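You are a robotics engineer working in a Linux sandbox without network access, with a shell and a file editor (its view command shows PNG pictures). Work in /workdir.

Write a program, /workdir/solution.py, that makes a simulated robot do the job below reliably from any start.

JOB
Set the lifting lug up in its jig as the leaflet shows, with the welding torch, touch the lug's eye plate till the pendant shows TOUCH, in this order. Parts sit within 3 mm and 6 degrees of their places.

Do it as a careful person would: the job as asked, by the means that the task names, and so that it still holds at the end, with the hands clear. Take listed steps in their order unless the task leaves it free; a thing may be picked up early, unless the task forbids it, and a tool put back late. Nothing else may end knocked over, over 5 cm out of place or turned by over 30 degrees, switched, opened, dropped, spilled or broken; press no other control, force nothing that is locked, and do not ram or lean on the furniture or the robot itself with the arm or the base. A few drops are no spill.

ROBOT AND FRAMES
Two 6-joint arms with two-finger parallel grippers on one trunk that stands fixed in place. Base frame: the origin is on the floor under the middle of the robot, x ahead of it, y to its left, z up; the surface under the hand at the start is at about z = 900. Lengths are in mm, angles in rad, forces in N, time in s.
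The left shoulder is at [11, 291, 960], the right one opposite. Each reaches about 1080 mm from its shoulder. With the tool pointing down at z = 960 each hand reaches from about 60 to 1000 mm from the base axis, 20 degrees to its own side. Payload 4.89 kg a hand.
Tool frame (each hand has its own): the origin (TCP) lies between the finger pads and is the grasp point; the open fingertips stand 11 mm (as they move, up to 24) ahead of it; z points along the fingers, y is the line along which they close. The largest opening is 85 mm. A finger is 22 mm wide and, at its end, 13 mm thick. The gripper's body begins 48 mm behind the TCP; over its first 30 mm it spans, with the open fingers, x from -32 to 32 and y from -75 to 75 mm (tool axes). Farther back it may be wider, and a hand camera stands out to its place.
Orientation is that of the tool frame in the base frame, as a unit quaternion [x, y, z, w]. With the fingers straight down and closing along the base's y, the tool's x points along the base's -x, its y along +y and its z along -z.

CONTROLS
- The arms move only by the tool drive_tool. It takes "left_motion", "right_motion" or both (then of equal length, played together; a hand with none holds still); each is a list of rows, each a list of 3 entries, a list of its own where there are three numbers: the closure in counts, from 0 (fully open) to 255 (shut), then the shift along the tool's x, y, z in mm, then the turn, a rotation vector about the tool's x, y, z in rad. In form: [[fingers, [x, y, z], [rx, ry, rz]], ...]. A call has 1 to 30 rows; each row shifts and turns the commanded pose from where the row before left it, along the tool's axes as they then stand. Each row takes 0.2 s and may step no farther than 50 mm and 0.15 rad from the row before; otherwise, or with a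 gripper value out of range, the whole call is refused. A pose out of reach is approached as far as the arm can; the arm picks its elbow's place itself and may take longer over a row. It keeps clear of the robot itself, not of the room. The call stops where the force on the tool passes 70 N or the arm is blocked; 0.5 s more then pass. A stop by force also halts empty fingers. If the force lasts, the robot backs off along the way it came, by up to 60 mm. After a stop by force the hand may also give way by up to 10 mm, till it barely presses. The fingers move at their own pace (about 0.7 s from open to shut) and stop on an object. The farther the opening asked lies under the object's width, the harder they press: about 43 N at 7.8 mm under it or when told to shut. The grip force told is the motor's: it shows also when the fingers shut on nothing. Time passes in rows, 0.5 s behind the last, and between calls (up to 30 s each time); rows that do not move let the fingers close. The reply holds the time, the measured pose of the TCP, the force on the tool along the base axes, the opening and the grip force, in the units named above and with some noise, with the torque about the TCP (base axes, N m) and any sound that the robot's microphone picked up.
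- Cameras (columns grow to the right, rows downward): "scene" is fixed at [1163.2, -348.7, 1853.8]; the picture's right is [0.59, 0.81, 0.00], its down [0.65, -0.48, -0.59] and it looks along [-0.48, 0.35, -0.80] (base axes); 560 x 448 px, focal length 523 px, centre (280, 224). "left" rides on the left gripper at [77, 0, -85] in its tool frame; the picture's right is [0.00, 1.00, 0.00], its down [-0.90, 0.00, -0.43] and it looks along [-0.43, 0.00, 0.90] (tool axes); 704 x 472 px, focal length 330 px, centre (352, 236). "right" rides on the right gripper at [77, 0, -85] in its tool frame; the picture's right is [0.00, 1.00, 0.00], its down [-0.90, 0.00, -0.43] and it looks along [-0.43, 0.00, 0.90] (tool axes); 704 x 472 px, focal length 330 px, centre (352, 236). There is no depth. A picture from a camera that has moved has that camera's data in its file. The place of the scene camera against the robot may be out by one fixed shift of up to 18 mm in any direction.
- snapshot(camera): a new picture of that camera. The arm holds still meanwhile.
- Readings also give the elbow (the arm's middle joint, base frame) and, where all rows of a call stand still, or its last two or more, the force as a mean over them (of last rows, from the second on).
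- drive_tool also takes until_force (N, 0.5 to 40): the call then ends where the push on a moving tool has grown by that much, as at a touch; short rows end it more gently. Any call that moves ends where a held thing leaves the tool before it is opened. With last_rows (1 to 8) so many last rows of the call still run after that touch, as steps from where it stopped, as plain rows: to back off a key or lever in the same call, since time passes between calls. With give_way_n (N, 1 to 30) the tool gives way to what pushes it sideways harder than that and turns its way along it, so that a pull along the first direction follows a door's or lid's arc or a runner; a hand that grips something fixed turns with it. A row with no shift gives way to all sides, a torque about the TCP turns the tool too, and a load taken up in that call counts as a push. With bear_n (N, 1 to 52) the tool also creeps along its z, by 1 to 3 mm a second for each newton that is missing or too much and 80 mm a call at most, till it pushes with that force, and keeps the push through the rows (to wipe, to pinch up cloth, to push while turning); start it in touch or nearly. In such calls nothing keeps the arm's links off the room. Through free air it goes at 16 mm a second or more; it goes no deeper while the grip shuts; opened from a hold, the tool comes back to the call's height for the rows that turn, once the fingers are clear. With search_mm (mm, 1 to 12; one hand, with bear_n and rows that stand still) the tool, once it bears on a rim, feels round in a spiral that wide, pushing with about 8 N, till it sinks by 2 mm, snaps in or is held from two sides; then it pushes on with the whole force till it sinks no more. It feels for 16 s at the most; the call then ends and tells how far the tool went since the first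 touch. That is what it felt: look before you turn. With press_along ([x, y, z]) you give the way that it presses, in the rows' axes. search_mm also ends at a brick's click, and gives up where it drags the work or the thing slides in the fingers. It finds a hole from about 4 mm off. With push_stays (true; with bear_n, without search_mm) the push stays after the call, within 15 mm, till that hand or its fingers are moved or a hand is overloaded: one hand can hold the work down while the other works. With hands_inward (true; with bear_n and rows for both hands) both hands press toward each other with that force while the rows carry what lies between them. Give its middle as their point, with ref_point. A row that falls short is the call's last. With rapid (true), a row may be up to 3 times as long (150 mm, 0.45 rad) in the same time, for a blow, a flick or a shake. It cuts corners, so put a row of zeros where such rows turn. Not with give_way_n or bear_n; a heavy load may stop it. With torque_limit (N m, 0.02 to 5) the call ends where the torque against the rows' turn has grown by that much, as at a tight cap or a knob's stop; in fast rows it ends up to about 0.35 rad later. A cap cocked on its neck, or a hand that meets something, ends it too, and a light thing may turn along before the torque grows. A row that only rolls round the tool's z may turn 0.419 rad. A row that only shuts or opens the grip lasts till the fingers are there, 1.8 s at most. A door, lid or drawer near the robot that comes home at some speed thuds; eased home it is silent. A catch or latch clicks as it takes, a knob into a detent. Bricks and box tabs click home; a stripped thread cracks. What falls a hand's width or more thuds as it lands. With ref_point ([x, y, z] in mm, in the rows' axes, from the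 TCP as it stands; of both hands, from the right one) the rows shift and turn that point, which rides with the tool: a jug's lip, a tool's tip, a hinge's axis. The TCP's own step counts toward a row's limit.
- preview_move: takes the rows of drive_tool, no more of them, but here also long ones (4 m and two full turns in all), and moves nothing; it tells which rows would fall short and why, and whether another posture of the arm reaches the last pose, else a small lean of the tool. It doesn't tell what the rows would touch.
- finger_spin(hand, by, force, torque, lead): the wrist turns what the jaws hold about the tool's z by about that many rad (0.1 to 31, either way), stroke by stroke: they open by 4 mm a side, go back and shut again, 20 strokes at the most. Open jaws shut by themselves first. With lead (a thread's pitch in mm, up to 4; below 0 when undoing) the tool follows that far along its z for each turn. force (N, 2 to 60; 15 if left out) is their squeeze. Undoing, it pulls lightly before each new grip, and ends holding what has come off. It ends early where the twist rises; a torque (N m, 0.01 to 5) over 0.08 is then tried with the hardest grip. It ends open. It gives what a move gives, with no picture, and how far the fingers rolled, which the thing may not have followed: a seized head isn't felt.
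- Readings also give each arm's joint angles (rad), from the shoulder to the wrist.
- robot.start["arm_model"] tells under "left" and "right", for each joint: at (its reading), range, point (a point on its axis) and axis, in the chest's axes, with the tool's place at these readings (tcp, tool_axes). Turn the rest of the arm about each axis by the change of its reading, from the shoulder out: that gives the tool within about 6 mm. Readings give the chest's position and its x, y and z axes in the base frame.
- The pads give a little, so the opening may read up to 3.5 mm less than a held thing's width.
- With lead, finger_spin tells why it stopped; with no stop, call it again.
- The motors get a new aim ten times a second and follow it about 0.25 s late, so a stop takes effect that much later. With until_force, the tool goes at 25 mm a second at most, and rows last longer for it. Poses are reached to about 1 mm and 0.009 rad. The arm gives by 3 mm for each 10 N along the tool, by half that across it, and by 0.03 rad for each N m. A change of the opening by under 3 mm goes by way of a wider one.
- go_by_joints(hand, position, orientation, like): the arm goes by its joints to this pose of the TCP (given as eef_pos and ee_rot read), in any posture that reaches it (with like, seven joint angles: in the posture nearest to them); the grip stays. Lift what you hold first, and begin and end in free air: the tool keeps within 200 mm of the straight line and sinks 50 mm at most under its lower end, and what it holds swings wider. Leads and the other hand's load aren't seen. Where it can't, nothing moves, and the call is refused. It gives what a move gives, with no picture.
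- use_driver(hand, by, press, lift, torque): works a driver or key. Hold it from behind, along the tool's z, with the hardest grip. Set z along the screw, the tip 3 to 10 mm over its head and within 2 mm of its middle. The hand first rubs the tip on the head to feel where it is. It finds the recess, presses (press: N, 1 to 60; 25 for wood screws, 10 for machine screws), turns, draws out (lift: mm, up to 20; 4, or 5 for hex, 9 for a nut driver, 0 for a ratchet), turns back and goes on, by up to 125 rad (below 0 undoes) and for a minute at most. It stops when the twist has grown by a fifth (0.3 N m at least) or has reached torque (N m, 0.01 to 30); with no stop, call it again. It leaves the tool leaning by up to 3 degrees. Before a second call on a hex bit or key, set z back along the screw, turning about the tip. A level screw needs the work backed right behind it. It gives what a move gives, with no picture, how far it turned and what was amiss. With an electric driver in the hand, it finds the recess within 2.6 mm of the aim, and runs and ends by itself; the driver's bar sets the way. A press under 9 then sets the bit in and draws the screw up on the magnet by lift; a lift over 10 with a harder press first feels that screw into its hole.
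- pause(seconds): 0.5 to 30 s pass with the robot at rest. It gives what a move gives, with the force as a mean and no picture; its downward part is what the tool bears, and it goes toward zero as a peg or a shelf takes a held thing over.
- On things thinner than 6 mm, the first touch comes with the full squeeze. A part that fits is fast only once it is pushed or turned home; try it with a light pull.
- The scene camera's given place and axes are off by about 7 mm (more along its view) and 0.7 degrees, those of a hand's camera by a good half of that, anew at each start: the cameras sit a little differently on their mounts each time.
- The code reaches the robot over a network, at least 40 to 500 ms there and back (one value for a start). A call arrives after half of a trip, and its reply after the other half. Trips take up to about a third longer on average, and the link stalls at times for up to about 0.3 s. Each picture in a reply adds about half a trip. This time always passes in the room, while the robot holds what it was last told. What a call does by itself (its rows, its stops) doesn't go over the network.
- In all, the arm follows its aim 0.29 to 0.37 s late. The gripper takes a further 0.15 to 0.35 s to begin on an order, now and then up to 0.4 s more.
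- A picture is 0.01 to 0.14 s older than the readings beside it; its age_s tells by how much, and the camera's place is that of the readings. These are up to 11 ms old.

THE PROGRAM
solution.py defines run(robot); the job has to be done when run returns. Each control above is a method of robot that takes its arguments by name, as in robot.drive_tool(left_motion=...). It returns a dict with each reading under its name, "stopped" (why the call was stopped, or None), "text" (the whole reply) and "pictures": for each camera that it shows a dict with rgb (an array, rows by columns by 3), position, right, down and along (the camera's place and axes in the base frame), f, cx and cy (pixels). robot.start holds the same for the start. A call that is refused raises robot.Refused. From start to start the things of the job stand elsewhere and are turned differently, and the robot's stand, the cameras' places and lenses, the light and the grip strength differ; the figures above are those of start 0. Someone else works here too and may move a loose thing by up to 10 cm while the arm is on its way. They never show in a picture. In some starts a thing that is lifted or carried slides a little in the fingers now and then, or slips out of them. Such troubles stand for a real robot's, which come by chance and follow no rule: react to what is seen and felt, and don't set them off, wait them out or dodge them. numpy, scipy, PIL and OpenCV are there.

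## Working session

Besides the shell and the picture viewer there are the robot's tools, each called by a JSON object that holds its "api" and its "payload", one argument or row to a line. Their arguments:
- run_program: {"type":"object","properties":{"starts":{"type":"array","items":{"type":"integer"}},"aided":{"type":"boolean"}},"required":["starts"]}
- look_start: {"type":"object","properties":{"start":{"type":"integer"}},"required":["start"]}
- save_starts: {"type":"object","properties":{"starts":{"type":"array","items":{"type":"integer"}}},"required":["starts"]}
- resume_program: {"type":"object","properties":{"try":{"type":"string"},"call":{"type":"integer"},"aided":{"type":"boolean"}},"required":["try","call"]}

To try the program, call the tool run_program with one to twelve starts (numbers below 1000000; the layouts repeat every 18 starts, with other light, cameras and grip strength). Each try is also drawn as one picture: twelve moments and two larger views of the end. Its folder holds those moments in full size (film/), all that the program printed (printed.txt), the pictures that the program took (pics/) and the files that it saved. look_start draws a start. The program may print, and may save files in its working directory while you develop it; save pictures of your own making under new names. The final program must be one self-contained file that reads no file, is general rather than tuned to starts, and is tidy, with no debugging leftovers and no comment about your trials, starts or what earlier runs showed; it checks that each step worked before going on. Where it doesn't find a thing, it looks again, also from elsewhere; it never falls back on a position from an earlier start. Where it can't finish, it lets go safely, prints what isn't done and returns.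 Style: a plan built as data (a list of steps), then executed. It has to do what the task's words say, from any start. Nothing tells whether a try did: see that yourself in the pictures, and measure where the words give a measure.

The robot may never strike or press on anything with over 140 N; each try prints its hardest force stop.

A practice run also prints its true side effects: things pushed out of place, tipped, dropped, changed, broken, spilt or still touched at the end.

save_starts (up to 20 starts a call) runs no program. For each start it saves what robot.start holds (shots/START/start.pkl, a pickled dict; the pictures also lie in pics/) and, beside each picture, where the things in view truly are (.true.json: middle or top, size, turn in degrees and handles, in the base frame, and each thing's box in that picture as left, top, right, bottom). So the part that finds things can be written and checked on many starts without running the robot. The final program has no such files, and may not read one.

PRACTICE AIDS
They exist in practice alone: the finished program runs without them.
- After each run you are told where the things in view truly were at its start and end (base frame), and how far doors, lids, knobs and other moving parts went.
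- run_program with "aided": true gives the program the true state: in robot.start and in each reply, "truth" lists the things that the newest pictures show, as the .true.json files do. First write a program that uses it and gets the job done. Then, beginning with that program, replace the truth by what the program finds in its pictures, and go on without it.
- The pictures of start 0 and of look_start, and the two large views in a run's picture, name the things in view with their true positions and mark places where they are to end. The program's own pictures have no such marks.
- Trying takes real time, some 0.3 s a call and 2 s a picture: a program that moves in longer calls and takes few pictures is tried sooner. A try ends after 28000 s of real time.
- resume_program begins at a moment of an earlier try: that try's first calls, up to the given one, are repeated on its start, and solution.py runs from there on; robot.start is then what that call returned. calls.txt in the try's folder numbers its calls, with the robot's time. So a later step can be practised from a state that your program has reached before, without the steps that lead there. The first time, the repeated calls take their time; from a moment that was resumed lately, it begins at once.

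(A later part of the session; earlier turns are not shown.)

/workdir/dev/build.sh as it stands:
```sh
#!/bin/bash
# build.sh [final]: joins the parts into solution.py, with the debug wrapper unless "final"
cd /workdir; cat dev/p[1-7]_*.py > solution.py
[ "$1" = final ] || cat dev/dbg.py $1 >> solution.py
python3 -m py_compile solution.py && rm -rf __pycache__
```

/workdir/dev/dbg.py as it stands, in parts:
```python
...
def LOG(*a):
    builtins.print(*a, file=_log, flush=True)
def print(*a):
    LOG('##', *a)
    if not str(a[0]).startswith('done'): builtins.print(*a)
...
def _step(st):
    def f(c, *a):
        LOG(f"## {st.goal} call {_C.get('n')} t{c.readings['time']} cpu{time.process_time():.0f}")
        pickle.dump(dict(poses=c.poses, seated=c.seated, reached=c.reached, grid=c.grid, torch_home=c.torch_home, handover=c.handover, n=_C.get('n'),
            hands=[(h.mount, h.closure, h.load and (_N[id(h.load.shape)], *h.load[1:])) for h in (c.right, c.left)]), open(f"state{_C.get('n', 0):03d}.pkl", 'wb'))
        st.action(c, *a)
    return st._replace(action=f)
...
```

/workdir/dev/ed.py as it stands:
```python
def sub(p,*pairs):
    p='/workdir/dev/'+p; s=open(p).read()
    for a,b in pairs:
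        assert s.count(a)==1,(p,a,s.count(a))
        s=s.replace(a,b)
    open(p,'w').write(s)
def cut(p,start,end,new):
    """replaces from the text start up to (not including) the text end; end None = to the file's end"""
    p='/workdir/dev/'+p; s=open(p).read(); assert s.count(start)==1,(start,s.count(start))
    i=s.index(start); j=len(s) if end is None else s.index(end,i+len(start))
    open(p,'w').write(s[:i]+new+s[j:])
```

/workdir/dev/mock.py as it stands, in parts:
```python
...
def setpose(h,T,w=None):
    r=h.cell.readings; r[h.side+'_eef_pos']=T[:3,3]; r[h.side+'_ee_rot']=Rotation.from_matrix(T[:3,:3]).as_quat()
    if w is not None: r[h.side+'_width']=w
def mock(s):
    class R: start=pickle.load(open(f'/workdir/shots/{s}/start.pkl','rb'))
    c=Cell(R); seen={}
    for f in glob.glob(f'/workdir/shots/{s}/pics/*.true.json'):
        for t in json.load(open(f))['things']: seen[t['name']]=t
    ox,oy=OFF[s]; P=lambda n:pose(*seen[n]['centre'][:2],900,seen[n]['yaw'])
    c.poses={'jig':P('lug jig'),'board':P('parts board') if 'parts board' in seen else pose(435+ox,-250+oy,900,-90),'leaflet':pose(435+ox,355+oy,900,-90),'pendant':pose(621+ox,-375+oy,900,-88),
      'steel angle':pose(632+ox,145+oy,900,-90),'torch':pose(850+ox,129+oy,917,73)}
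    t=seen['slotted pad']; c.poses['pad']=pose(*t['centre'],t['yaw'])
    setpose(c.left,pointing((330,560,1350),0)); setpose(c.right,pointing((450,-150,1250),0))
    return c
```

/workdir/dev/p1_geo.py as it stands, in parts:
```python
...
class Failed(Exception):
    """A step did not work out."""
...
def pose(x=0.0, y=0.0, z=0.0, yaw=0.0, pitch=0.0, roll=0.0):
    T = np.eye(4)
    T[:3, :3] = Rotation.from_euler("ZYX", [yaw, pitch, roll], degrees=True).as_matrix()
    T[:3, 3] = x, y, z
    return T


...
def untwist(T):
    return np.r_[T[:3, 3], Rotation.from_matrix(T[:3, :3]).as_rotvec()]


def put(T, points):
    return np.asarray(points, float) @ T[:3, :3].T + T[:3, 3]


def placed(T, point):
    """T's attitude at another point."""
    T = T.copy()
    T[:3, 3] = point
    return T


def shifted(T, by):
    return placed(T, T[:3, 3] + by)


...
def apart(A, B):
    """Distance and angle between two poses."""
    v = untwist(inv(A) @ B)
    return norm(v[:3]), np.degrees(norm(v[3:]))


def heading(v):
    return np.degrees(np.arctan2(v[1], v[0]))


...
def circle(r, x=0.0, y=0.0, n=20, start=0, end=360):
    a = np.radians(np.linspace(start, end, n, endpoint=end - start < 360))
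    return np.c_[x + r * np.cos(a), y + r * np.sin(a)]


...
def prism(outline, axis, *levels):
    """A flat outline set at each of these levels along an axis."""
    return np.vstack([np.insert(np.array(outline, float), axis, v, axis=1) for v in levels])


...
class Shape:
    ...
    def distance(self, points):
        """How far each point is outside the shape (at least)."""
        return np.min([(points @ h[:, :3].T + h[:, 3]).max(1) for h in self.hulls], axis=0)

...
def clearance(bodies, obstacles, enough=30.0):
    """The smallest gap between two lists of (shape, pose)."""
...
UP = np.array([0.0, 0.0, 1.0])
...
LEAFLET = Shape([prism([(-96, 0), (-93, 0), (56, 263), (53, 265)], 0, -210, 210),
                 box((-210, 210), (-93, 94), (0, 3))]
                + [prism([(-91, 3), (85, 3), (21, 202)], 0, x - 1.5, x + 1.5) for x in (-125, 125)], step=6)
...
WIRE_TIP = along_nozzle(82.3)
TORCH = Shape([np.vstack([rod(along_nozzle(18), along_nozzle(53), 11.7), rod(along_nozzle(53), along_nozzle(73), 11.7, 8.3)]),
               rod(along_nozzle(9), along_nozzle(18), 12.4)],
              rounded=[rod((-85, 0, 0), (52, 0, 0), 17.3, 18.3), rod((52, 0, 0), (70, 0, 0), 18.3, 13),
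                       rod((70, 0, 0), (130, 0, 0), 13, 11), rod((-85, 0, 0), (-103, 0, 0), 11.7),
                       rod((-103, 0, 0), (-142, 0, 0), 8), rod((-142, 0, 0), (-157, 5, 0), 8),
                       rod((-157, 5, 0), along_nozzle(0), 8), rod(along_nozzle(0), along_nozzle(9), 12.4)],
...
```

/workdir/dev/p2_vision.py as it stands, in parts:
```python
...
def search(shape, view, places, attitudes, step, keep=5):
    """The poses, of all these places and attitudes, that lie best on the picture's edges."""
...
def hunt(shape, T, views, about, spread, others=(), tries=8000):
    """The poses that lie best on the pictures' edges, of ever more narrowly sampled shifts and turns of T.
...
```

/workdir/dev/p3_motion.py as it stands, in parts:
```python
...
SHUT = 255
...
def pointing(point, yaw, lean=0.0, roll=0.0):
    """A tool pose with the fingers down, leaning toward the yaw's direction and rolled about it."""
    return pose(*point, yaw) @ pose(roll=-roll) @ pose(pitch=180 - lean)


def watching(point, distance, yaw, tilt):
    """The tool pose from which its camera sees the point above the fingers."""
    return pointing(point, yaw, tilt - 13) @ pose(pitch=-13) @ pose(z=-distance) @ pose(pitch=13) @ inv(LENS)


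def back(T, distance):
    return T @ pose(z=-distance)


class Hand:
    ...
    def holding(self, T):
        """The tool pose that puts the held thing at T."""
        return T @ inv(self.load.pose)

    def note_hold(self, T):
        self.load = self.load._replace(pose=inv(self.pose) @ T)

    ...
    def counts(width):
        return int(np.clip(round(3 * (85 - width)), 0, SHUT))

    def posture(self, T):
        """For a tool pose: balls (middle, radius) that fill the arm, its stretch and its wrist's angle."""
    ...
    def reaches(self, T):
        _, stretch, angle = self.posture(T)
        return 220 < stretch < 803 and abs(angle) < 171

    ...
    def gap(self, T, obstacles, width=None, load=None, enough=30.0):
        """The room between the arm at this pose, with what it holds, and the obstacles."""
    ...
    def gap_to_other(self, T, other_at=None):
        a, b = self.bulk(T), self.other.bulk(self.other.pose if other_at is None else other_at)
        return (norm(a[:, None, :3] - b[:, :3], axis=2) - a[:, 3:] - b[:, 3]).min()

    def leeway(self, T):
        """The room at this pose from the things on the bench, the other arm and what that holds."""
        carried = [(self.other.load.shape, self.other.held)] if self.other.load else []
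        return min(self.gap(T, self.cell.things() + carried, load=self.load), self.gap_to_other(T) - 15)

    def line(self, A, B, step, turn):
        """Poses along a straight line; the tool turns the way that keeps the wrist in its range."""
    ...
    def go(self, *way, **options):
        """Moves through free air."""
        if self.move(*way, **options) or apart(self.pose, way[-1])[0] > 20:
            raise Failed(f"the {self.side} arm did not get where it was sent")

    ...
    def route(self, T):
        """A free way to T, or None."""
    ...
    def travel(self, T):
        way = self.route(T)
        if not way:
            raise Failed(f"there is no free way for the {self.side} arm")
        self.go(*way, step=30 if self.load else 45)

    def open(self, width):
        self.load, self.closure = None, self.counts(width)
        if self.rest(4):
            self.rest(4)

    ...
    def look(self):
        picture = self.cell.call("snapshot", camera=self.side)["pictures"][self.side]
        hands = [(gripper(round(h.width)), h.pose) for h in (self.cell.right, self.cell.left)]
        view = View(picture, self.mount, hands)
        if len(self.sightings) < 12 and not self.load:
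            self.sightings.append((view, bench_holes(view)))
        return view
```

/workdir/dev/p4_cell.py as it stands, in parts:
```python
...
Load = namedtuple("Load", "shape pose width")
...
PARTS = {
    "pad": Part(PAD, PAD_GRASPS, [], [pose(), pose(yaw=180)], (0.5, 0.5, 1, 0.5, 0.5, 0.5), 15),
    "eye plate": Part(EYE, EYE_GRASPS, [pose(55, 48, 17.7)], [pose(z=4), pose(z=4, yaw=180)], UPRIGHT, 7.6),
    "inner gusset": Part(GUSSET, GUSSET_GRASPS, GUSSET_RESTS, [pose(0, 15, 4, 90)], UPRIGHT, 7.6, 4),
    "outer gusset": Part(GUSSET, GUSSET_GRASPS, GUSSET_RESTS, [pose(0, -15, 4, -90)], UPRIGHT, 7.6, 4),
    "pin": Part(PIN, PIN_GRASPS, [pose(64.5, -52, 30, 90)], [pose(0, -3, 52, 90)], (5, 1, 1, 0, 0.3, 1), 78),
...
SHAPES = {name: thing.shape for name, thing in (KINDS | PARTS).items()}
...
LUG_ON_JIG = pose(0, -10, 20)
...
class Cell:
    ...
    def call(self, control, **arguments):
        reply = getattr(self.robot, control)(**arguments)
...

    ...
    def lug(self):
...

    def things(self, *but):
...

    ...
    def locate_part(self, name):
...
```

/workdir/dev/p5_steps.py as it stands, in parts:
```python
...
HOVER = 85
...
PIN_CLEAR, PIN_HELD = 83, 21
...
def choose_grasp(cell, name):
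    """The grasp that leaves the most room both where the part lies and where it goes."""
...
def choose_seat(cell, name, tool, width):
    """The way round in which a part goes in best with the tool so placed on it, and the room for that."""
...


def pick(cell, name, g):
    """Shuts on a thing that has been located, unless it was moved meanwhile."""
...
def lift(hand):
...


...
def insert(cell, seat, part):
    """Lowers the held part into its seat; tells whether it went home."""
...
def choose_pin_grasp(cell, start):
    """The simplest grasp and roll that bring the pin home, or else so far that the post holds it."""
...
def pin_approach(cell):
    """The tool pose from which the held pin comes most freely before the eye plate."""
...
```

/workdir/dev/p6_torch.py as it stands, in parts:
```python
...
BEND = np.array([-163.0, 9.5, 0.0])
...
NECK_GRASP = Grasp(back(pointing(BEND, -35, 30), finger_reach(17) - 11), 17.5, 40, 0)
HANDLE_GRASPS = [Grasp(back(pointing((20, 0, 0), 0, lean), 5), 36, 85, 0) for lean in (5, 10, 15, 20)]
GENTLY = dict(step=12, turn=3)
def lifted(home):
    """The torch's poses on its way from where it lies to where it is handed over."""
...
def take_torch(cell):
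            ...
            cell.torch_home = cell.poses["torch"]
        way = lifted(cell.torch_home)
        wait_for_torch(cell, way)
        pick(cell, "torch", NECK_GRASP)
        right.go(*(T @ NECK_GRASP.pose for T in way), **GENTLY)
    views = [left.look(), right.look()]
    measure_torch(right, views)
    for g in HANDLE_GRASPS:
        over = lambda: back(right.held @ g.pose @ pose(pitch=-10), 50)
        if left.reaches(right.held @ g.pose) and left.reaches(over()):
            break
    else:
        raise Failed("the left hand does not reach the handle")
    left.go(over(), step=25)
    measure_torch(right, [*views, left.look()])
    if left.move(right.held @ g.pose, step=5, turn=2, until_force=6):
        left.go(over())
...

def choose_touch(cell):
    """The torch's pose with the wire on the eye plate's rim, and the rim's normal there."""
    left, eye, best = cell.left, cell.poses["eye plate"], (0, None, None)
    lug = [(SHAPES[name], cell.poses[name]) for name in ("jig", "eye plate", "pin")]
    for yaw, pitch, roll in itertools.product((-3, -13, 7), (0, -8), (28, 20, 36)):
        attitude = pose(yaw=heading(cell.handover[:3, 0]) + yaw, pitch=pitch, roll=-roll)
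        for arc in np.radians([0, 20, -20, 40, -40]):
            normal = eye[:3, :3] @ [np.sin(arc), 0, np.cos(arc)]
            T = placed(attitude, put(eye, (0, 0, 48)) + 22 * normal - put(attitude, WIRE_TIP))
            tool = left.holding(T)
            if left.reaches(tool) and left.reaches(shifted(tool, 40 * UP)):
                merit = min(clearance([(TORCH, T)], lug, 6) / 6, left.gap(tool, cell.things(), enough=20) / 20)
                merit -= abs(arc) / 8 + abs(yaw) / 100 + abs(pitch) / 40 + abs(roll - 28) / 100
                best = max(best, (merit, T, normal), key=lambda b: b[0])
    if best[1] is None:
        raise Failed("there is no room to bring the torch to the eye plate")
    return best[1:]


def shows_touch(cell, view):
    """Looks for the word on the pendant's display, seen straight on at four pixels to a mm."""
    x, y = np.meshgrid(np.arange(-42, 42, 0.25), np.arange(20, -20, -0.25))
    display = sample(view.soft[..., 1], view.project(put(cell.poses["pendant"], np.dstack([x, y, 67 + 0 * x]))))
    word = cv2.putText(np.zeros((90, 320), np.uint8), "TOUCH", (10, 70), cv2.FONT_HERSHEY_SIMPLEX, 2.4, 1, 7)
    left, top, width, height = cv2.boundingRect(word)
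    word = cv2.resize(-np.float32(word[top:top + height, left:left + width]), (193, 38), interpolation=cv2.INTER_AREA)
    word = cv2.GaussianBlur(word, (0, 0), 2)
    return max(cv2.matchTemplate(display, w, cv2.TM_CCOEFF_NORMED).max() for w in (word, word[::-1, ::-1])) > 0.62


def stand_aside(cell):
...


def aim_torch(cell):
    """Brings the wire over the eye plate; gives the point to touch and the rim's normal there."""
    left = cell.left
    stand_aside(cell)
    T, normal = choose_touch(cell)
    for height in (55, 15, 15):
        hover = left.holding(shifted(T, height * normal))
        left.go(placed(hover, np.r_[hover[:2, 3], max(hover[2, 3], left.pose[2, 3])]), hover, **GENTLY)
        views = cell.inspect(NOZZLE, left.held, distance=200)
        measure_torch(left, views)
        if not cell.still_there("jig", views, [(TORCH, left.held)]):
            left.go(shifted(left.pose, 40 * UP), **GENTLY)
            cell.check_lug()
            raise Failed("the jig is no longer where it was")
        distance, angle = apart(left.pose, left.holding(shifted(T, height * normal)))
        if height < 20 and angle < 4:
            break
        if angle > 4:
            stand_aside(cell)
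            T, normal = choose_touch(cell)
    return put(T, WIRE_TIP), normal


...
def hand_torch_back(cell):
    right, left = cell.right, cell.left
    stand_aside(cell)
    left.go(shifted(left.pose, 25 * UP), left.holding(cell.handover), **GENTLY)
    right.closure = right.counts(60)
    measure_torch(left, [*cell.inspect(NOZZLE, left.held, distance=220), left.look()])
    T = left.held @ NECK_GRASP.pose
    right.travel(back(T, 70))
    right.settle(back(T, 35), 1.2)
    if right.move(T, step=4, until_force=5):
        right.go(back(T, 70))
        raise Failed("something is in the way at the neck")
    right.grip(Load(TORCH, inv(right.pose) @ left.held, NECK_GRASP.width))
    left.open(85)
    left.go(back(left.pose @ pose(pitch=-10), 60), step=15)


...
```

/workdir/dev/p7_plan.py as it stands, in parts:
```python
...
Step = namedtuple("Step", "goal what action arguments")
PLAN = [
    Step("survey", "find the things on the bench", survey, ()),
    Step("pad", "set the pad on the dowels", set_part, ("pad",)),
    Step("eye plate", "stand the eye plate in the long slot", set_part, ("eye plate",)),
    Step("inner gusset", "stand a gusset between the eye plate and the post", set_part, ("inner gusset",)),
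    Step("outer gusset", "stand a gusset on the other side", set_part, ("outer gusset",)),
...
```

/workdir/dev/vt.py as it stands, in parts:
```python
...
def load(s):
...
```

```bash
cd /workdir; cat > /tmp/a.py <<'E'
exec(open('/workdir/dev/mock.py').read())
for s in range(18):
    c=mock(s); c.seated=list(PARTS); c.poses['pad']=c.poses['jig']@LUG_ON_JIG
    for n in list(PARTS)[1:]: c.poses[n]=c.lug@PARTS[n].seats[0]
    home=c.poses.pop('torch'); way=lifted(home); H=way[-1]; setpose(c.right,H@NECK_GRASP.pose,18); out=[]
    for roll in (0,-8):
      Hh=H@pose(*BEND)@pose(roll=roll)@pose(*-BEND)
      for g in HANDLE_GRASPS:
        W=Hh@g.pose; O=back(W@pose(pitch=-10),50)
        if c.left.reaches(W) and c.left.reaches(O): out.append((round(np.degrees(np.arcsin(g.pose[0,2]))),round(c.left.gap(W,c.things(),85)),round(c.left.gap(O,c.things(),85)),round(c.left.gap_to_other(W)),round(c.left.gap_to_other(O)))); break
    setpose(c.left,W,36); c.left.load=Load(TORCH,inv(HANDLE_GRASPS[0].pose),36); c.handover=H
    try:
        T,n=choose_touch(c); lug=[(SHAPES[k],c.poses[k]) for k in ('jig','eye plate','pin')]
        print(s,out,Rotation.from_matrix(T[:3,:3]).as_euler('ZYX',True),n,'noz',round(clearance([(TORCH,T)],lug),1),'arm',round(c.left.gap(c.left.holding(T),c.things())),round(c.left.gap(c.left.holding(shifted(T,55*n)),c.things())),'torch',round(clearance([(TORCH,T)],c.things('jig',*PARTS))))
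    except Failed as e: print(s,out,e)
E
python3 /tmp/a.py
```

```text
0 [(5, 30, 30, 61, 30), (5, 30, 30, 59, 28)] [ 19.6   0.  -20. ] [ 0.  -0.6  0.8] noz 3.9 arm 19 30 torch 30
1 [(5, 30, 30, 61, 30), (5, 30, 30, 59, 28)] [ 19.6   0.  -28. ] [0. 0. 1.] noz 3.4 arm 10 30 torch 30
2 [(5, 30, 30, 61, 30), (5, 30, 30, 59, 28)] [ 19.6  -8.  -20. ] [ 0.  -0.6  0.8] noz 5.2 arm 15 30 torch 30
3 [(5, 30, 30, 61, 30), (5, 30, 30, 59, 28)] [ 19.6   0.  -28. ] [0. 0. 1.] noz 3.4 arm 10 30 torch 30
4 [(5, 30, 30, 61, 30), (5, 30, 30, 59, 28)] [ 19.6   0.  -20. ] [ 0.  -0.6  0.8] noz 3.9 arm 16 30 torch 30
5 [(5, 30, 30, 61, 30), (5, 30, 30, 59, 28)] [ 39.6  -8.  -20. ] [0. 0. 1.] noz 4.9 arm 12 30 torch 30
6 [(5, 30, 30, 61, 30), (5, 30, 30, 59, 28)] [ 19.6   0.  -28. ] [ 0.3 -0.6  0.8] noz 4.4 arm 14 30 torch 30
7 [(5, 30, 30, 61, 30), (5, 30, 30, 59, 28)] [ 19.6   0.  -20. ] [ 0.6 -0.2  0.8] noz 4.9 arm 22 30 torch 30
8 [(5, 30, 30, 61, 30), (5, 30, 30, 59, 28)] [ 19.6   0.  -28. ] [0. 0. 1.] noz 3.4 arm 10 30 torch 30
9 [(5, 30, 30, 61, 30), (5, 30, 30, 59, 28)] [ 29.6   0.  -20. ] [0.6 0.2 0.8] noz 3.9 arm 10 28 torch 30
10 [(5, 30, 30, 61, 30), (5, 30, 30, 59, 28)] [ 19.6   0.  -20. ] [ 0.5 -0.4  0.8] noz 4.2 arm 12 30 torch 30
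11 [(5, 30, 30, 61, 30), (5, 30, 30, 59, 28)] [ 19.6   0.  -20. ] [ 0.  -0.6  0.8] noz 3.9 arm 19 30 torch 30
12 [(5, 30, 30, 61, 30), (5, 30, 30, 59, 28)] [ 19.6   0.  -28. ] [0. 0. 1.] noz 3.0 arm 12 30 torch 30
13 [(5, 30, 30, 61, 30), (5, 30, 30, 59, 28)] [ 19.6   0.  -20. ] [0.6 0.  0.8] noz 4.0 arm 19 30 torch 30
14 [(5, 30, 30, 61, 30), (5, 30, 30, 59, 28)] [ 39.6  -8.  -28. ] [ 0.2 -0.3  0.9] noz 3.3 arm 15 30 torch 30
15 [(5, 30, 30, 61, 30), (5, 30, 30, 59, 28)] [ 29.6   0.  -20. ] [ 0.6 -0.   0.8] noz 4.8 arm 21 30 torch 30
16 [(5, 30, 30, 61, 30), (5, 30, 30, 59, 28)] [ 19.6   0.  -28. ] [0. 0. 1.] noz 3.4 arm 12 30 torch 30
17 [(5, 30, 30, 61, 30), (5, 30, 30, 59, 28)] [ 29.6  -8.  -28. ] [0. 0. 1.] noz 5.4 arm 15 30 torch 30
```

```bash
cd /workdir; cat > /tmp/e.py <<'E'
exec(open('/workdir/dev/ed.py').read())
cut('p6_torch.py','def choose_touch','def shows_touch','''def choose_touch(cell):
    """The torch's pose with the wire on the eye plate, and the plate's normal there."""
    left, eye, best = cell.left, cell.poses["eye plate"], (-0.5, None, None)
    lug = [(SHAPES[name], cell.poses[name]) for name in ("jig", *PARTS) if name in cell.poses]
    spokes = prism(circle(1.0, n=7, end=180), 1, 0)
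    spots = [(22 * s, s) for s in spokes] + [(18 * s + 3 * n, n) for s in spokes for n in prism([(0, 0)], 1, -1, 1)]
    for yaw, pitch, roll in itertools.product((-3, -11, 5), (0, 8), (18, 10, 26, 34)):
        attitude = pose(yaw=heading(cell.handover[:3, 0]) + yaw, pitch=pitch, roll=-roll)
        at = lambda point: placed(attitude, put(eye, point + (0, 0, 48)) - put(attitude, WIRE_TIP))
        tool = left.holding(at(np.zeros(3)))
        if not left.reaches(shifted(tool, (10, 0, 70))):
            continue
        merit = left.gap(tool, cell.things()) / 30 - abs(yaw + 3) / 60 - abs(roll - 18) / 100
        for point, normal in spots:
            T, normal = at(point), eye[:3, :3] @ normal
            if merit + 1 > best[0] and (T[:3, :3] @ (WIRE_TIP - BEND)) @ normal < 0:
                way = [(TORCH, shifted(T, by)) for by in (0, 15 * normal, 15 * normal + 20 * UP)]
                best = max(best, (merit + clearance(way, lug, 7) / 3.5 - 1, T, normal), key=lambda b: b[0])
    if best[1] is None:
        raise Failed("there is no room to bring the torch to the eye plate")
    return best[1:]


''')
E
python3 /tmp/e.py; sed -i 's/print(s,out,Rot/print(s,Rot/; s/T,n=choose_touch(c);/t0=time.time(); T,n=choose_touch(c); print(round(time.time()-t0,1),end=" ");/; s/shifted(T,55\*n)/shifted(T,15*n)/; s/.\x27noz\x27/,put(inv(c.poses["eye plate"])@T,WIRE_TIP),"noz"/' /tmp/a.py; python3 /tmp/a.py
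```

```text
2.5 0 [ 21.6  -0.  -10. ] [ 0.  -0.9  0.5] [19.1  0.  59. ] noz 5.1 arm 28 27 torch 26
2.7 1 [ 21.6   0.  -18. ] [ 0.  -0.9  0.5] [19.1  0.  59. ] noz 5.4 arm 7 13 torch 30
2.5 2 [ 21.6   0.  -18. ] [ 0.  -0.9  0.5] [19.1  0.  59. ] noz 5.4 arm -1 3 torch 30
1.8 3 [ 21.6   0.  -18. ] [ 0.  -0.9  0.5] [19.1  0.  59. ] noz 5.4 arm 14 20 torch 30
2.3 4 [ 21.6  -0.  -10. ] [ 0.  -0.9  0.5] [19.1  0.  59. ] noz 5.1 arm 18 20 torch 26
2.3 5 [ 21.6   0.  -18. ] [ 0.  -0.9  0.5] [19.1  0.  59. ] noz 5.4 arm 7 7 torch 30
2.3 6 [ 21.6  -0.  -10. ] [ 0.5 -0.9  0. ] [-22.  -0.  48.] noz 5.5 arm 9 11 torch 30
0.5 7 [ 21.6  -0.  -10. ] [ 1.  -0.3  0. ] [-22.  -0.  48.] noz 8.1 arm 17 12 torch 13
2.0 8 [ 21.6   0.  -18. ] [ 0.  -0.9  0.5] [19.1  0.  59. ] noz 5.4 arm 14 20 torch 30
1.1 9 [ 29.6   0.  -10. ] [1.  0.2 0. ] [22. -0. 48.] noz 6.0 arm 8 13 torch 11
1.0 10 [ 21.6  -0.  -10. ] [ 0.8 -0.7  0. ] [22.  0. 48.] noz 6.7 arm 23 17 torch 28
2.1 11 [ 21.6  -0.  -10. ] [ 0.  -0.9  0.5] [19.1  0.  59. ] noz 5.1 arm 23 27 torch 26
4.3 12 [ 29.6   0.  -18. ] [0.2 0.5 0.9] [11.   0.  67.1] noz 2.0 arm 16 22 torch 30
0.8 13 [ 29.6   0.  -10. ] [1. 0. 0.] [-22.   0.  48.] noz 6.9 arm 11 18 torch 16
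0.8 14 [ 29.6   0.  -10. ] [ 0.7 -0.7  0. ] [-22.   0.  48.] noz 5.8 arm 2 3 torch 13
0.2 15 [ 29.6   0.  -10. ] [ 1.  -0.1  0. ] [-22.   0.  48.] noz 7.4 arm 17 26 torch 14
3.1 16 [ 21.6  -0.  -10. ] [-0. -1.  0.] [-22.   0.  48.] noz 3.6 arm 17 20 torch 27
17 [(5, 30, 30, 61, 30), (5, 30, 30, 59, 28)] there is no room to bring the torch to the eye plate
```

```bash
cd /workdir; cat > /tmp/b.py <<'E'
exec(open('/workdir/dev/mock.py').read())
for s in (2,17,14,9):
    c=mock(s); c.seated=list(PARTS); c.poses['pad']=c.poses['jig']@LUG_ON_JIG
    for n in list(PARTS)[1:]: c.poses[n]=c.lug@PARTS[n].seats[0]
    home=c.poses.pop('torch'); c.left.load=Load(TORCH,inv(HANDLE_GRASPS[0].pose),36); setpose(c.left,c.left.pose,36)
    print(s,c.lug[:3,3],heading(c.lug[:3,0]),c.poses['leaflet'][:3,3])
    for yaw,pitch,roll in itertools.product((20,30,40),(0,-8),(10,28)):
        A=pose(yaw=yaw,pitch=pitch,roll=-roll); T=placed(A,put(c.poses['eye plate'],(0,0,68))-put(A,WIRE_TIP)); W=c.left.holding(T)
        balls,st,ang=c.left.posture(W); P=c.poses['leaflet']; d=LEAFLET.distance(put(inv(P),balls[:,:3]))-balls[:,3]
        print('  ',yaw,pitch,roll,round(st),round(d.min()),balls[d.argmin()],{n:round(c.left.gap(W,[(SHAPES[n],c.poses[n])],enough=60)) for n in ('leaflet','steel angle')})
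E
python3 /tmp/b.py
```

```text
2 [575.  15. 920.] -89.99999999999999 [585. 355. 900.]
   20 0 10 768 6 [ 615.2  255.8 1231.2   46. ] {'leaflet': 6, 'steel angle': 35}
   20 0 28 713 3 [ 631.9  302.7 1227.3   46. ] {'leaflet': 3, 'steel angle': 44}
   20 -8 10 753 17 [ 614.3  238.7 1252.2   46. ] {'leaflet': 17, 'steel angle': 50}
   20 -8 28 698 3 [ 638.2  147.4 1223.3   46. ] {'leaflet': 3, 'steel angle': 60}
   30 0 10 743 7 [ 623.2  279.9 1238.6   46. ] {'leaflet': 7, 'steel angle': 29}
   30 0 28 681 -12 [ 644.7  187.4 1201.3   46. ] {'leaflet': -12, 'steel angle': 33}
   30 -8 10 732 20 [ 625.7  258.4 1256.4   46. ] {'leaflet': 20, 'steel angle': 47}
   30 -8 28 670 -2 [ 618.   171.2 1219.9   46. ] {'leaflet': -2, 'steel angle': 60}
   40 0 10 714 11 [ 626.   303.7 1241.4   46. ] {'leaflet': 11, 'steel angle': 20}
   40 0 28 645 -14 [ 634.5  209.8 1205.5   46. ] {'leaflet': -14, 'steel angle': 24}
   40 -8 10 708 20 [ 635.5  139.4 1245.6   46. ] {'leaflet': 20, 'steel angle': 34}
   40 -8 28 640 -1 [ 624.9  273.7 1227.4   46. ] {'leaflet': -1, 'steel angle': 48}
17 [491.3 119.6 920. ] -105.00000000000001 [535. 455. 900.]
   20 0 10 657 16 [ 568.6  328.2 1252.    46. ] {'leaflet': 16, 'steel angle': 23}
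   20 0 28 608 -11 [ 580.1  248.6 1212.    46. ] {'leaflet': -11, 'steel angle': 42}
   20 -8 10 642 23 [ 566.9  313.4 1262.9   46. ] {'leaflet': 23, 'steel angle': 53}
   20 -8 28 592 4 [ 571.1  265.  1235.7   46. ] {'leaflet': 4, 'steel angle': 60}
   30 0 10 635 9 [ 593.7  218.4 1227.4   46. ] {'leaflet': 9, 'steel angle': 23}
   30 0 28 578 -12 [ 576.4  275.8 1213.4   46. ] {'leaflet': -12, 'steel angle': 37}
   30 -8 10 623 13 [ 564.4  203.1 1244.4   46. ] {'leaflet': 13, 'steel angle': 55}
   30 -8 28 566 15 [ 556.1  403.6 1232.3   46. ] {'leaflet': 15, 'steel angle': 60}
   40 0 10 609 -2 [ 575.3  249.  1226.4   46. ] {'leaflet': -2, 'steel angle': 19}
   40 0 28 545 2 [ 585.4  301.1 1224.6   46. ] {'leaflet': 2, 'steel angle': 20}
   40 -8 10 602 14 [ 568.5  227.1 1250.3   46. ] {'leaflet': 14, 'steel angle': 33}
   40 -8 28 538 12 [ 662.6  253.7 1182.6   44. ] {'leaflet': 11, 'steel angle': 48}
14 [559.4 119.7 920. ] 132.0 [585. 455. 900.]
   20 0 10 717 16 [ 632.5  326.1 1243.3   46. ] {'leaflet': 16, 'steel angle': 25}
   20 0 28 669 -1 [ 648.   247.9 1212.3   46. ] {'leaflet': -1, 'steel angle': 42}
   20 -8 10 700 25 [ 630.9  311.4 1258.    46. ] {'leaflet': 25, 'steel angle': 49}
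   20 -8 28 651 2 [ 618.1  237.1 1227.8   46. ] {'leaflet': 2, 'steel angle': 60}
   30 0 10 695 14 [ 614.1  357.3 1245.9   46. ] {'leaflet': 14, 'steel angle': 22}
   30 0 28 639 -15 [ 625.6  276.  1206.7   46. ] {'leaflet': -15, 'steel angle': 34}
   30 -8 10 682 17 [ 632.3  201.4 1244.3   46. ] {'leaflet': 17, 'steel angle': 51}
   30 -8 28 626 1 [ 621.9  374.4 1232.4   46. ] {'leaflet': 1, 'steel angle': 60}
   40 0 10 670 8 [ 643.4  248.3 1226.4   46. ] {'leaflet': 8, 'steel angle': 16}
   40 0 28 607 -12 [ 625.7  300.6 1213.2   46. ] {'leaflet': -12, 'steel angle': 20}
   40 -8 10 661 11 [ 617.4  228.1 1244.7   46. ] {'leaflet': 11, 'steel angle': 33}
   40 -8 28 598 18 [ 627.3  279.1 1248.6   46. ] {'leaflet': 18, 'steel angle': 48}
9 [527.4 130.3 920. ] 13.999999999999998 [535. 455. 900.]
   20 0 10 686 17 [ 572.9  339.7 1253.8   46. ] {'leaflet': 17, 'steel angle': 36}
   20 0 28 637 9 [ 615.8  257.1 1212.9   46. ] {'leaflet': 9, 'steel angle': 42}
   20 -8 10 669 21 [ 571.3  326.1 1266.3   46. ] {'leaflet': 21, 'steel angle': 50}
   20 -8 28 620 5 [ 585.8  246.4 1228.3   46. ] {'leaflet': 5, 'steel angle': 60}
   30 0 10 664 21 [ 581.5  366.2 1250.3   46. ] {'leaflet': 21, 'steel angle': 30}
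   30 0 28 608 -8 [ 593.3  284.9 1207.3   46. ] {'leaflet': -8, 'steel angle': 33}
   30 -8 10 651 27 [ 600.1  211.  1244.3   46. ] {'leaflet': 27, 'steel angle': 47}
   30 -8 28 595 2 [ 566.3  269.3 1223.9   46. ] {'leaflet': 2, 'steel angle': 56}
   40 0 10 639 18 [ 611.3  257.4 1226.5   46. ] {'leaflet': 18, 'steel angle': 9}
   40 0 28 576 -14 [ 577.9  453.1 1209.9   46. ] {'leaflet': -14, 'steel angle': 16}
   40 -8 10 630 19 [ 585.3  237.4 1244.6   46. ] {'leaflet': 19, 'steel angle': 30}
   40 -8 28 567 5 [ 568.7  288.7 1234.6   46. ] {'leaflet': 5, 'steel angle': 48}
```

```bash
cd /workdir; cat > /tmp/e.py <<'E'
exec(open('/workdir/dev/ed.py').read())
sub('p6_torch.py',('for lean in (5, 10, 15, 20)','for lean in (15, 20, 25)'),
('(-3, -11, 5), (0, 8), (18, 10, 26, 34)','(-3, -11, 5), (0, -7, -14), (18, 10, 26)'),
('tool = left.holding(at(np.zeros(3)))','tool = left.holding(at(22 * UP))'),
('shifted(tool, (10, 0, 70))','shifted(tool, (15, 0, 55))'),
('''        merit = left.gap(tool, cell.things()) / 30 - abs(yaw + 3) / 60 - abs(roll - 18) / 100
''','''        room, cost = left.gap(tool, cell.things(), enough=50), abs(yaw + 3) / 60 - pitch / 60 + abs(roll - 18) / 100
'''),
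('''            if merit + 1 > best[0] and''','''            merit = min(room + point[2] - 22, 25) / 20 - cost
            if merit + 1 > best[0] and'''),
('over = lambda: back(right.held @ g.pose @ pose(pitch=-10), 50)','over = lambda: back(right.held @ g.pose, 50)'),
('left.go(back(left.pose @ pose(pitch=-10), 60), step=15)','left.go(back(left.pose, 55), step=15)'))
E
python3 /tmp/e.py; sed -i 's/O=back(W@pose(pitch=-10),50)/O=back(W,50)/; s/print(s,Rot/print(s,out[:1],Rot/' /tmp/a.py; python3 /tmp/a.py
```

```text
1.7 0 [(15, 30, 30, 50, 30)] [ 21.6  -7.  -10. ] [ 0.  -0.9  0.5] [19.1  0.  59. ] noz 5.4 arm 14 19 torch 30
1.8 1 [(15, 30, 30, 33, 30)] [ 37.6 -14.  -26. ] [ 0. -0.  1.] [-0.  0. 70.] noz 4.9 arm 20 27 torch 30
3.2 2 [(15, 30, 30, 46, 30)] [ 37.6 -14.  -18. ] [ 0. -0.  1.] [-0.  0. 70.] noz 4.8 arm 3 11 torch 30
2.1 3 [(15, 30, 30, 34, 30)] [ 37.6 -14.  -26. ] [ 0. -0.  1.] [ 0.  0. 70.] noz 4.9 arm 19 26 torch 30
2.1 4 [(15, 30, 30, 42, 30)] [ 21.6  -0.  -10. ] [ 0.  -0.9  0.5] [19.1  0.  59. ] noz 5.1 arm 8 9 torch 26
2.4 5 [(15, 30, 30, 39, 30)] [ 37.6 -14.  -26. ] [ 0. -0.  1.] [-0.  0. 70.] noz 4.9 arm 10 17 torch 30
1.5 6 [(15, 30, 30, 27, 30)] [ 29.6 -14.  -10. ] [ 0.4 -0.8  0.5] [-19.1   0.   59. ] noz 5.4 arm 7 17 torch 30
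0.9 7 [(15, 30, 30, 50, 30)] [ 37.6 -14.  -10. ] [ 0.8 -0.2  0.5] [-19.1   0.   59. ] noz 8.1 arm -1 1 torch 30
2.3 8 [(15, 30, 30, 34, 30)] [ 37.6 -14.  -26. ] [ 0. -0.  1.] [ 0.  0. 70.] noz 4.9 arm 19 26 torch 30
2.0 9 [(15, 30, 30, 34, 30)] [ 37.6 -14.  -26. ] [0.8 0.2 0.5] [19.1  0.  59. ] noz 7.0 arm 0 -6 torch 30
1.2 10 [(15, 30, 30, 50, 30)] [ 21.6  -7.  -10. ] [ 0.7 -0.6  0.5] [19.1  0.  59. ] noz 6.1 arm 15 16 torch 30
2.0 11 [(15, 30, 30, 34, 30)] [ 37.6 -14.  -26. ] [ 0. -0.  1.] [-0.  0. 70.] noz 4.9 arm 17 25 torch 30
3.1 12 [(15, 30, 30, 34, 30)] [ 29.6 -14.  -10. ] [0. 0. 1.] [ 0.  0. 70.] noz 2.6 arm 14 23 torch 30
1.0 13 [(15, 30, 30, 28, 30)] [ 37.6 -14.  -18. ] [0.9 0.  0.5] [-19.1   0.   59. ] noz 7.8 arm 14 7 torch 30
1.1 14 [(15, 30, 30, 33, 30)] [ 29.6 -14.  -26. ] [ 0.6 -0.6  0.5] [-19.1   0.   59. ] noz 6.4 arm 2 -4 torch 30
0.8 15 [(15, 30, 30, 35, 30)] [ 29.6  -7.  -10. ] [ 0.9 -0.   0.5] [-19.1   0.   59. ] noz 6.6 arm 15 20 torch 30
2.5 16 [(15, 30, 30, 50, 30)] [ 21.6 -14.  -10. ] [-0.  -0.5  0.9] [-11.   -0.   67.1] noz 4.1 arm 21 25 torch 30
1.1 17 [(15, 30, 30, 34, 30)] [ 29.6 -14.  -18. ] [-0. -0.  1.] [ 0. -0. 70.] noz 5.4 arm 22 28 torch 30
```

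```bash
cd /workdir; cat > /tmp/b.py <<'E'
exec(open('/workdir/dev/mock.py').read())
c=mock(3)
for n in (6,8,13):
    d=pickle.load(open(f'/workdir/runs/028_start3/v{n:03d}.pkl','rb')); W=d['hands'][1][1]; P=d['poses']['leaflet']
    balls,st,ang=c.left.posture(W); g=LEAFLET.distance(put(inv(P),balls[:,:3]))-balls[:,3]; print(n,g.min(),balls[g.argmin()],P[:3,3])
for s in (2,7,9,14,17):
    c=mock(s); c.seated=list(PARTS); c.poses['pad']=c.poses['jig']@LUG_ON_JIG
    for n in list(PARTS)[1:]: c.poses[n]=c.lug@PARTS[n].seats[0]
    home=c.poses.pop('torch'); setpose(c.left,c.left.pose,36); P=c.poses['leaflet']
    print(s,c.lug[:3,3],heading(c.lug[:3,0]),P[:3,3])
    for lean,pitch in ((-10,0),(5,0),(5,-8),(15,-7),(15,-14)):
      row=[]
      c.left.load=Load(TORCH,inv(back(pointing((20,0,0),0,lean),5)),36)
      for yaw in (20,30,40):
       for roll in (0,10,20,30):
        A=pose(yaw=yaw,pitch=pitch,roll=-roll); T=placed(A,put(c.poses['eye plate'],(0,0,68))-put(A,WIRE_TIP)); W=c.left.holding(T)
        row.append(f"{c.left.gap(W,c.things(),enough=60):3.0f}"+('*' if not c.left.reaches(shifted(W,(15,0,55))) else ' '))
       row.append('|')
      print('  ',f'{lean:3d} {pitch:3d}',' '.join(row))
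E
python3 /tmp/b.py
```

```text
6 44.40291362496225 [ 574.3  405.5 1314.6   46. ] [538.2 455.3 900.6]
8 32.38523838645692 [ 560.5  327.2 1272.7   46. ] [538.2 455.3 900.6]
13 4.887573993398263 [ 577.6  355.8 1235.3   46. ] [538.2 455.3 900.6]
2 [575.  15. 920.] -89.99999999999999 [585. 355. 900.]
   -10   0 -28* -26*   5*   5  | -29*   9*  17   15  |   8*  19   18    3  |
     5   0  -5*   6    3   -1  |  -1*   7    5  -18  |  11   11   -8  -20  |
     5  -8  15*  17   15   -2  |  19   20    7   -1  |  24   20   11   -5  |
    15  -7   6    5   -6  -19  |   7    4  -10  -20  |   7    2   -8  -10  |
    15 -14  11    6   -2  -13  |  17    6   -2  -10  |  18    8   -2    9  |
7 [469.6  48.7 920. ] 165.0 [485. 355. 900.]
   -10   0  24   29   30   26  |  20   24   28   24  |  -6   -1    5    2  |
     5   0  27   24   18   -2  |  20   23    5  -20  |  -7   -2  -11  -19  |
     5  -8  32   30   15   -4  |  24   23    4   -2  |  20   16    9   -1  |
    15  -7  20   -6   -7  -20  |   2   -5  -10  -20  |   2   -2   -8   -2  |
    15 -14  18    4   -3  -12  |  13    3   -2   -4  |  14    6   -1    8  |
9 [527.4 130.3 920. ] 13.999999999999998 [535. 455. 900.]
   -10   0  14   21   21   29  |  18   21   28   19  |   8   10   12   10  |
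     5   0  15   17   17    5  |  22   21   11  -13  |   8    9   -5  -17  |
     5  -8  25   21   19    2  |  30   27    9    3  |  22   19   12    7  |
    15  -7   8    7   -7  -18  |  15    4  -10   -9  |   8   -0   -6    0  |
    15 -14  11    7   -3   -4  |  11    2   -3   10  |  15    4   13   13  |
14 [559.4 119.7 920. ] 132.0 [585. 455. 900.]
   -10   0  -1*  18*  26   20  |  16*  25   26   17  |  14   18   17    2  |
     5   0  10   16   13   -5  |  14   14    0  -13  |  12    8   -3   -9  |
     5  -8  20   25    9    3  |  21   17   10    2  |  23   11    8   13  |
    15  -7   3    4   -9  -14  |   4   -2  -10   -3  |   9   -3    5   11  |
    15 -14   8    1   -1   10  |   8    2   12   21  |   9    6   19    7  |
17 [491.3 119.6 920. ] -105.00000000000001 [535. 455. 900.]
   -10   0  15   24   25   25  |  14   24   24   17  |  12   20   20   -2  |
     5   0  14   16    3  -15  |  14    9   -7  -11  |  13   -2   -4   -3  |
     5  -8  25   23   14    2  |  25   13    9   17  |  18   14   20    8  |
    15  -7   9   -4  -10   -2  |   5   -5    4   12  |  -1    0   13   -1  |
    15 -14   2   -0   12   21  |   4    6   21   12  |   7   14   10    1  |
```

```bash
cd /workdir; cat > /tmp/e.py <<'E'
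exec(open('/workdir/dev/ed.py').read())
sub('p6_torch.py',('for lean in (15, 20, 25)','for lean in (-5, 0, 5, 10, 20)'))
cut('p6_torch.py','    for yaw, pitch, roll in itertools.product((-3','    if best[1] is None','''    for yaw, pitch, roll in itertools.product((-3, -11, 5), (0, -7, -14), (18, 10, 26)):
        attitude = pose(yaw=heading(cell.handover[:3, 0]) + yaw, pitch=pitch, roll=-roll)
        cost = abs(yaw + 3) / 60 - pitch / 60 + abs(roll - 18) / 100
        for point, normal in spots:
            T = placed(attitude, put(eye, point + 48 * UP) - put(attitude, WIRE_TIP))
            normal, tool = eye[:3, :3] @ normal, left.holding(T)
            if (T[:3, :3] @ (WIRE_TIP - BEND)) @ normal < 0 and left.reaches(shifted(tool, 15 * normal + 40 * UP)):
                way = [(TORCH, shifted(T, by)) for by in (0, 15 * normal, 15 * normal + 20 * UP)]
                merit = clearance(way, lug, 6) / 5 - cost
                if merit > best[0]:
                    merit += left.gap(tool, cell.things(), enough=24) / 16 - 1.5
                    best = max(best, (merit, T, normal), key=lambda b: b[0])
''')
sub('p6_torch.py',('hover = left.holding(shifted(T, height * normal))','hover = left.holding(shifted(T, 15 * normal + height * UP))'),
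('for height in (55, 15, 15):','for height in (40, 0, 0):'),
('''        distance, angle = apart(left.pose, left.holding(shifted(T, height * normal)))
        if height < 20 and angle < 4:
            break
        if angle > 4:
            stand_aside(cell)
            T, normal = choose_touch(cell)
''','''        if apart(left.held, T)[1] > 5:
            stand_aside(cell)
            T, normal = choose_touch(cell)
        elif not height:
            break
'''))
E
python3 /tmp/e.py; sed -i 's/inv(HANDLE_GRASPS\[0\].pose)/inv(g.pose)/' /tmp/a.py;  python3 /tmp/a.py
```

```text
7.2 0 [(-5, 30, 30, 76, 83)] [ 21.6   0.  -18. ] [ 0.  -0.9  0.5] [19.1  0.  59. ] noz 5.4 arm 27 26 torch 30
7.0 1 [(-5, 30, 30, 76, 83)] [ 29.6 -14.  -26. ] [ 0.  -0.5  0.9] [11.  -0.  67.1] noz 5.7 arm 25 30 torch 30
6.4 2 [(-5, 30, 30, 76, 83)] [ 29.6 -14.  -26. ] [ 0.  -0.5  0.9] [11.  -0.  67.1] noz 5.7 arm 23 29 torch 30
7.0 3 [(-5, 30, 30, 76, 83)] [ 21.6   0.  -18. ] [ 0.  -0.9  0.5] [19.1  0.  59. ] noz 5.4 arm 22 22 torch 30
6.9 4 [(-5, 30, 30, 76, 83)] [ 21.6   0.  -18. ] [ 0.  -0.9  0.5] [19.1  0.  59. ] noz 5.4 arm 23 26 torch 30
7.1 5 [(-5, 30, 30, 76, 83)] [ 29.6 -14.  -26. ] [ 0.  -0.5  0.9] [11.  -0.  67.1] noz 5.7 arm 27 30 torch 30
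6.5 6 [(-5, 30, 30, 76, 71)] [ 29.6  -7.  -18. ] [ 0.4 -0.8  0.5] [-19.1   0.   59. ] noz 5.5 arm 26 27 torch 30
6.1 7 [(-5, 30, 30, 76, 83)] [ 29.6   0.  -18. ] [ 0.8 -0.2  0.5] [-19.1   0.   59. ] noz 8.2 arm 23 30 torch 26
7.4 8 [(-5, 30, 30, 76, 83)] [ 21.6   0.  -18. ] [ 0.  -0.9  0.5] [19.1  0.  59. ] noz 5.4 arm 22 22 torch 30
6.4 9 [(-5, 30, 30, 76, 83)] [ 29.6  -7.  -18. ] [0.8 0.2 0.5] [19.1  0.  59. ] noz 6.0 arm 30 30 torch 30
6.6 10 [(-5, 30, 30, 76, 83)] [ 29.6   0.  -18. ] [ 0.7 -0.6  0.5] [19.1 -0.  59. ] noz 5.7 arm 26 27 torch 28
7.4 11 [(-5, 30, 30, 76, 83)] [ 21.6   0.  -18. ] [ 0.  -0.9  0.5] [19.1  0.  59. ] noz 5.4 arm 27 27 torch 30
7.3 12 [(-5, 30, 30, 76, 83)] [ 29.6 -14.  -26. ] [0. 0. 1.] [ 0.  0. 70.] noz 4.2 arm 30 30 torch 30
6.4 13 [(-5, 30, 30, 76, 71)] [ 29.6  -7.  -18. ] [0.9 0.  0.5] [-19.1   0.   59. ] noz 6.7 arm 24 30 torch 30
6.5 14 [(-5, 30, 30, 76, 83)] [ 29.6  -7.  -18. ] [ 0.6 -0.6  0.5] [-19.1   0.   59. ] noz 5.7 arm 24 22 torch 30
6.5 15 [(-5, 30, 30, 76, 83)] [ 29.6   0.  -18. ] [ 0.9 -0.   0.5] [-19.1   0.   59. ] noz 7.0 arm 24 30 torch 28
7.5 16 [(-5, 30, 30, 76, 83)] [ 21.6   0.  -18. ] [-0.  -0.9  0.5] [-19.1   0.   59. ] noz 4.1 arm 28 30 torch 30
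7.5 17 [(-5, 30, 30, 76, 83)] [ 29.6 -14.  -18. ] [-0. -0.  1.] [ 0. -0. 70.] noz 5.4 arm 30 30 torch 30
```

```bash
cd /workdir
cat > dev/x_drops.py <<'E'
import os, re
_start = int(re.search(r'start(\d+)', os.getcwd()).group(1)) if re.search(r'start(\d+)', os.getcwd()) else -1
LOG('cwd', os.getcwd(), _start)
def _drop(cell, name):
    hand = cell.right; rng = np.random.default_rng([_start, len(name), ord(name[0])])
    try:
        if name == 'pin':
            cell.locate_part('pin'); g, roll, cell.poses['pin'] = choose_pin_grasp(cell, PIN_CLEAR); pick(cell, 'pin', g); hand.note_hold(hand.held @ pose(roll=-roll)); lift(hand); T = pin_approach(cell)
        else:
            cell.locate_part(name); pick(cell, name, choose_grasp(cell, name)); lift(hand)
            T = hand.holding(choose_seat(cell, name, inv(hand.load.pose), hand.width)[1] @ pose(0, 0, HOVER))
        poses = [hand.pose]
        for P in hand.route(T): poses += hand.line(poses[-1], P, 30, 7.5)[1:]
        steps = [untwist(inv(a) @ b) for a, b in zip(poses, poses[1:])] + [np.zeros(6)] * 5
        k = max(0, int(rng.uniform(-0.15, 1) * (len(steps) - 5)))
        rows = [[SHUT if i < k else hand.counts(hand.width + 12), v[:3].tolist(), v[3:].tolist()] for i, v in enumerate(steps[:k + 5])]
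        for i in range(0, len(rows), 30): cell.call('drive_tool', right_motion=rows[i:i + 30])
        cell.lost_at = (poses[min(k + 2, len(poses) - 1)] @ hand.load.pose)[:3, 3]; hand.load = None
    except Dropped: LOG('REAL DROP')
    LOG('DROPPED', name, cell.lost_at, _C['pic'] + 1)
    hand.closure = 0; hand.go(shifted(hand.pose, 40 * UP))
    for yaw in (0, 90, -70):
        W = watching((*cell.lost_at[:2], 900), 290, yaw, 15)
        if hand.reaches(W) and hand.leeway(W) > 15 and hand.route(W): hand.travel(W); hand.look()
if _start >= 1000:
    PLAN[1:] = [_step(Step('d' + n, n, _drop, (n,))) for n in ('eye plate', 'inner gusset', 'outer gusset', 'pin')]
    PLAN.insert(1, _step(Step('pad', 'pad', set_part, ('pad',)) if _start % 3 else Step('dpad', 'pad', _drop, ('pad',))))
    TRIES = 2
E
dev/build.sh dev/x_drops.py; nproc
```

```text
2
```

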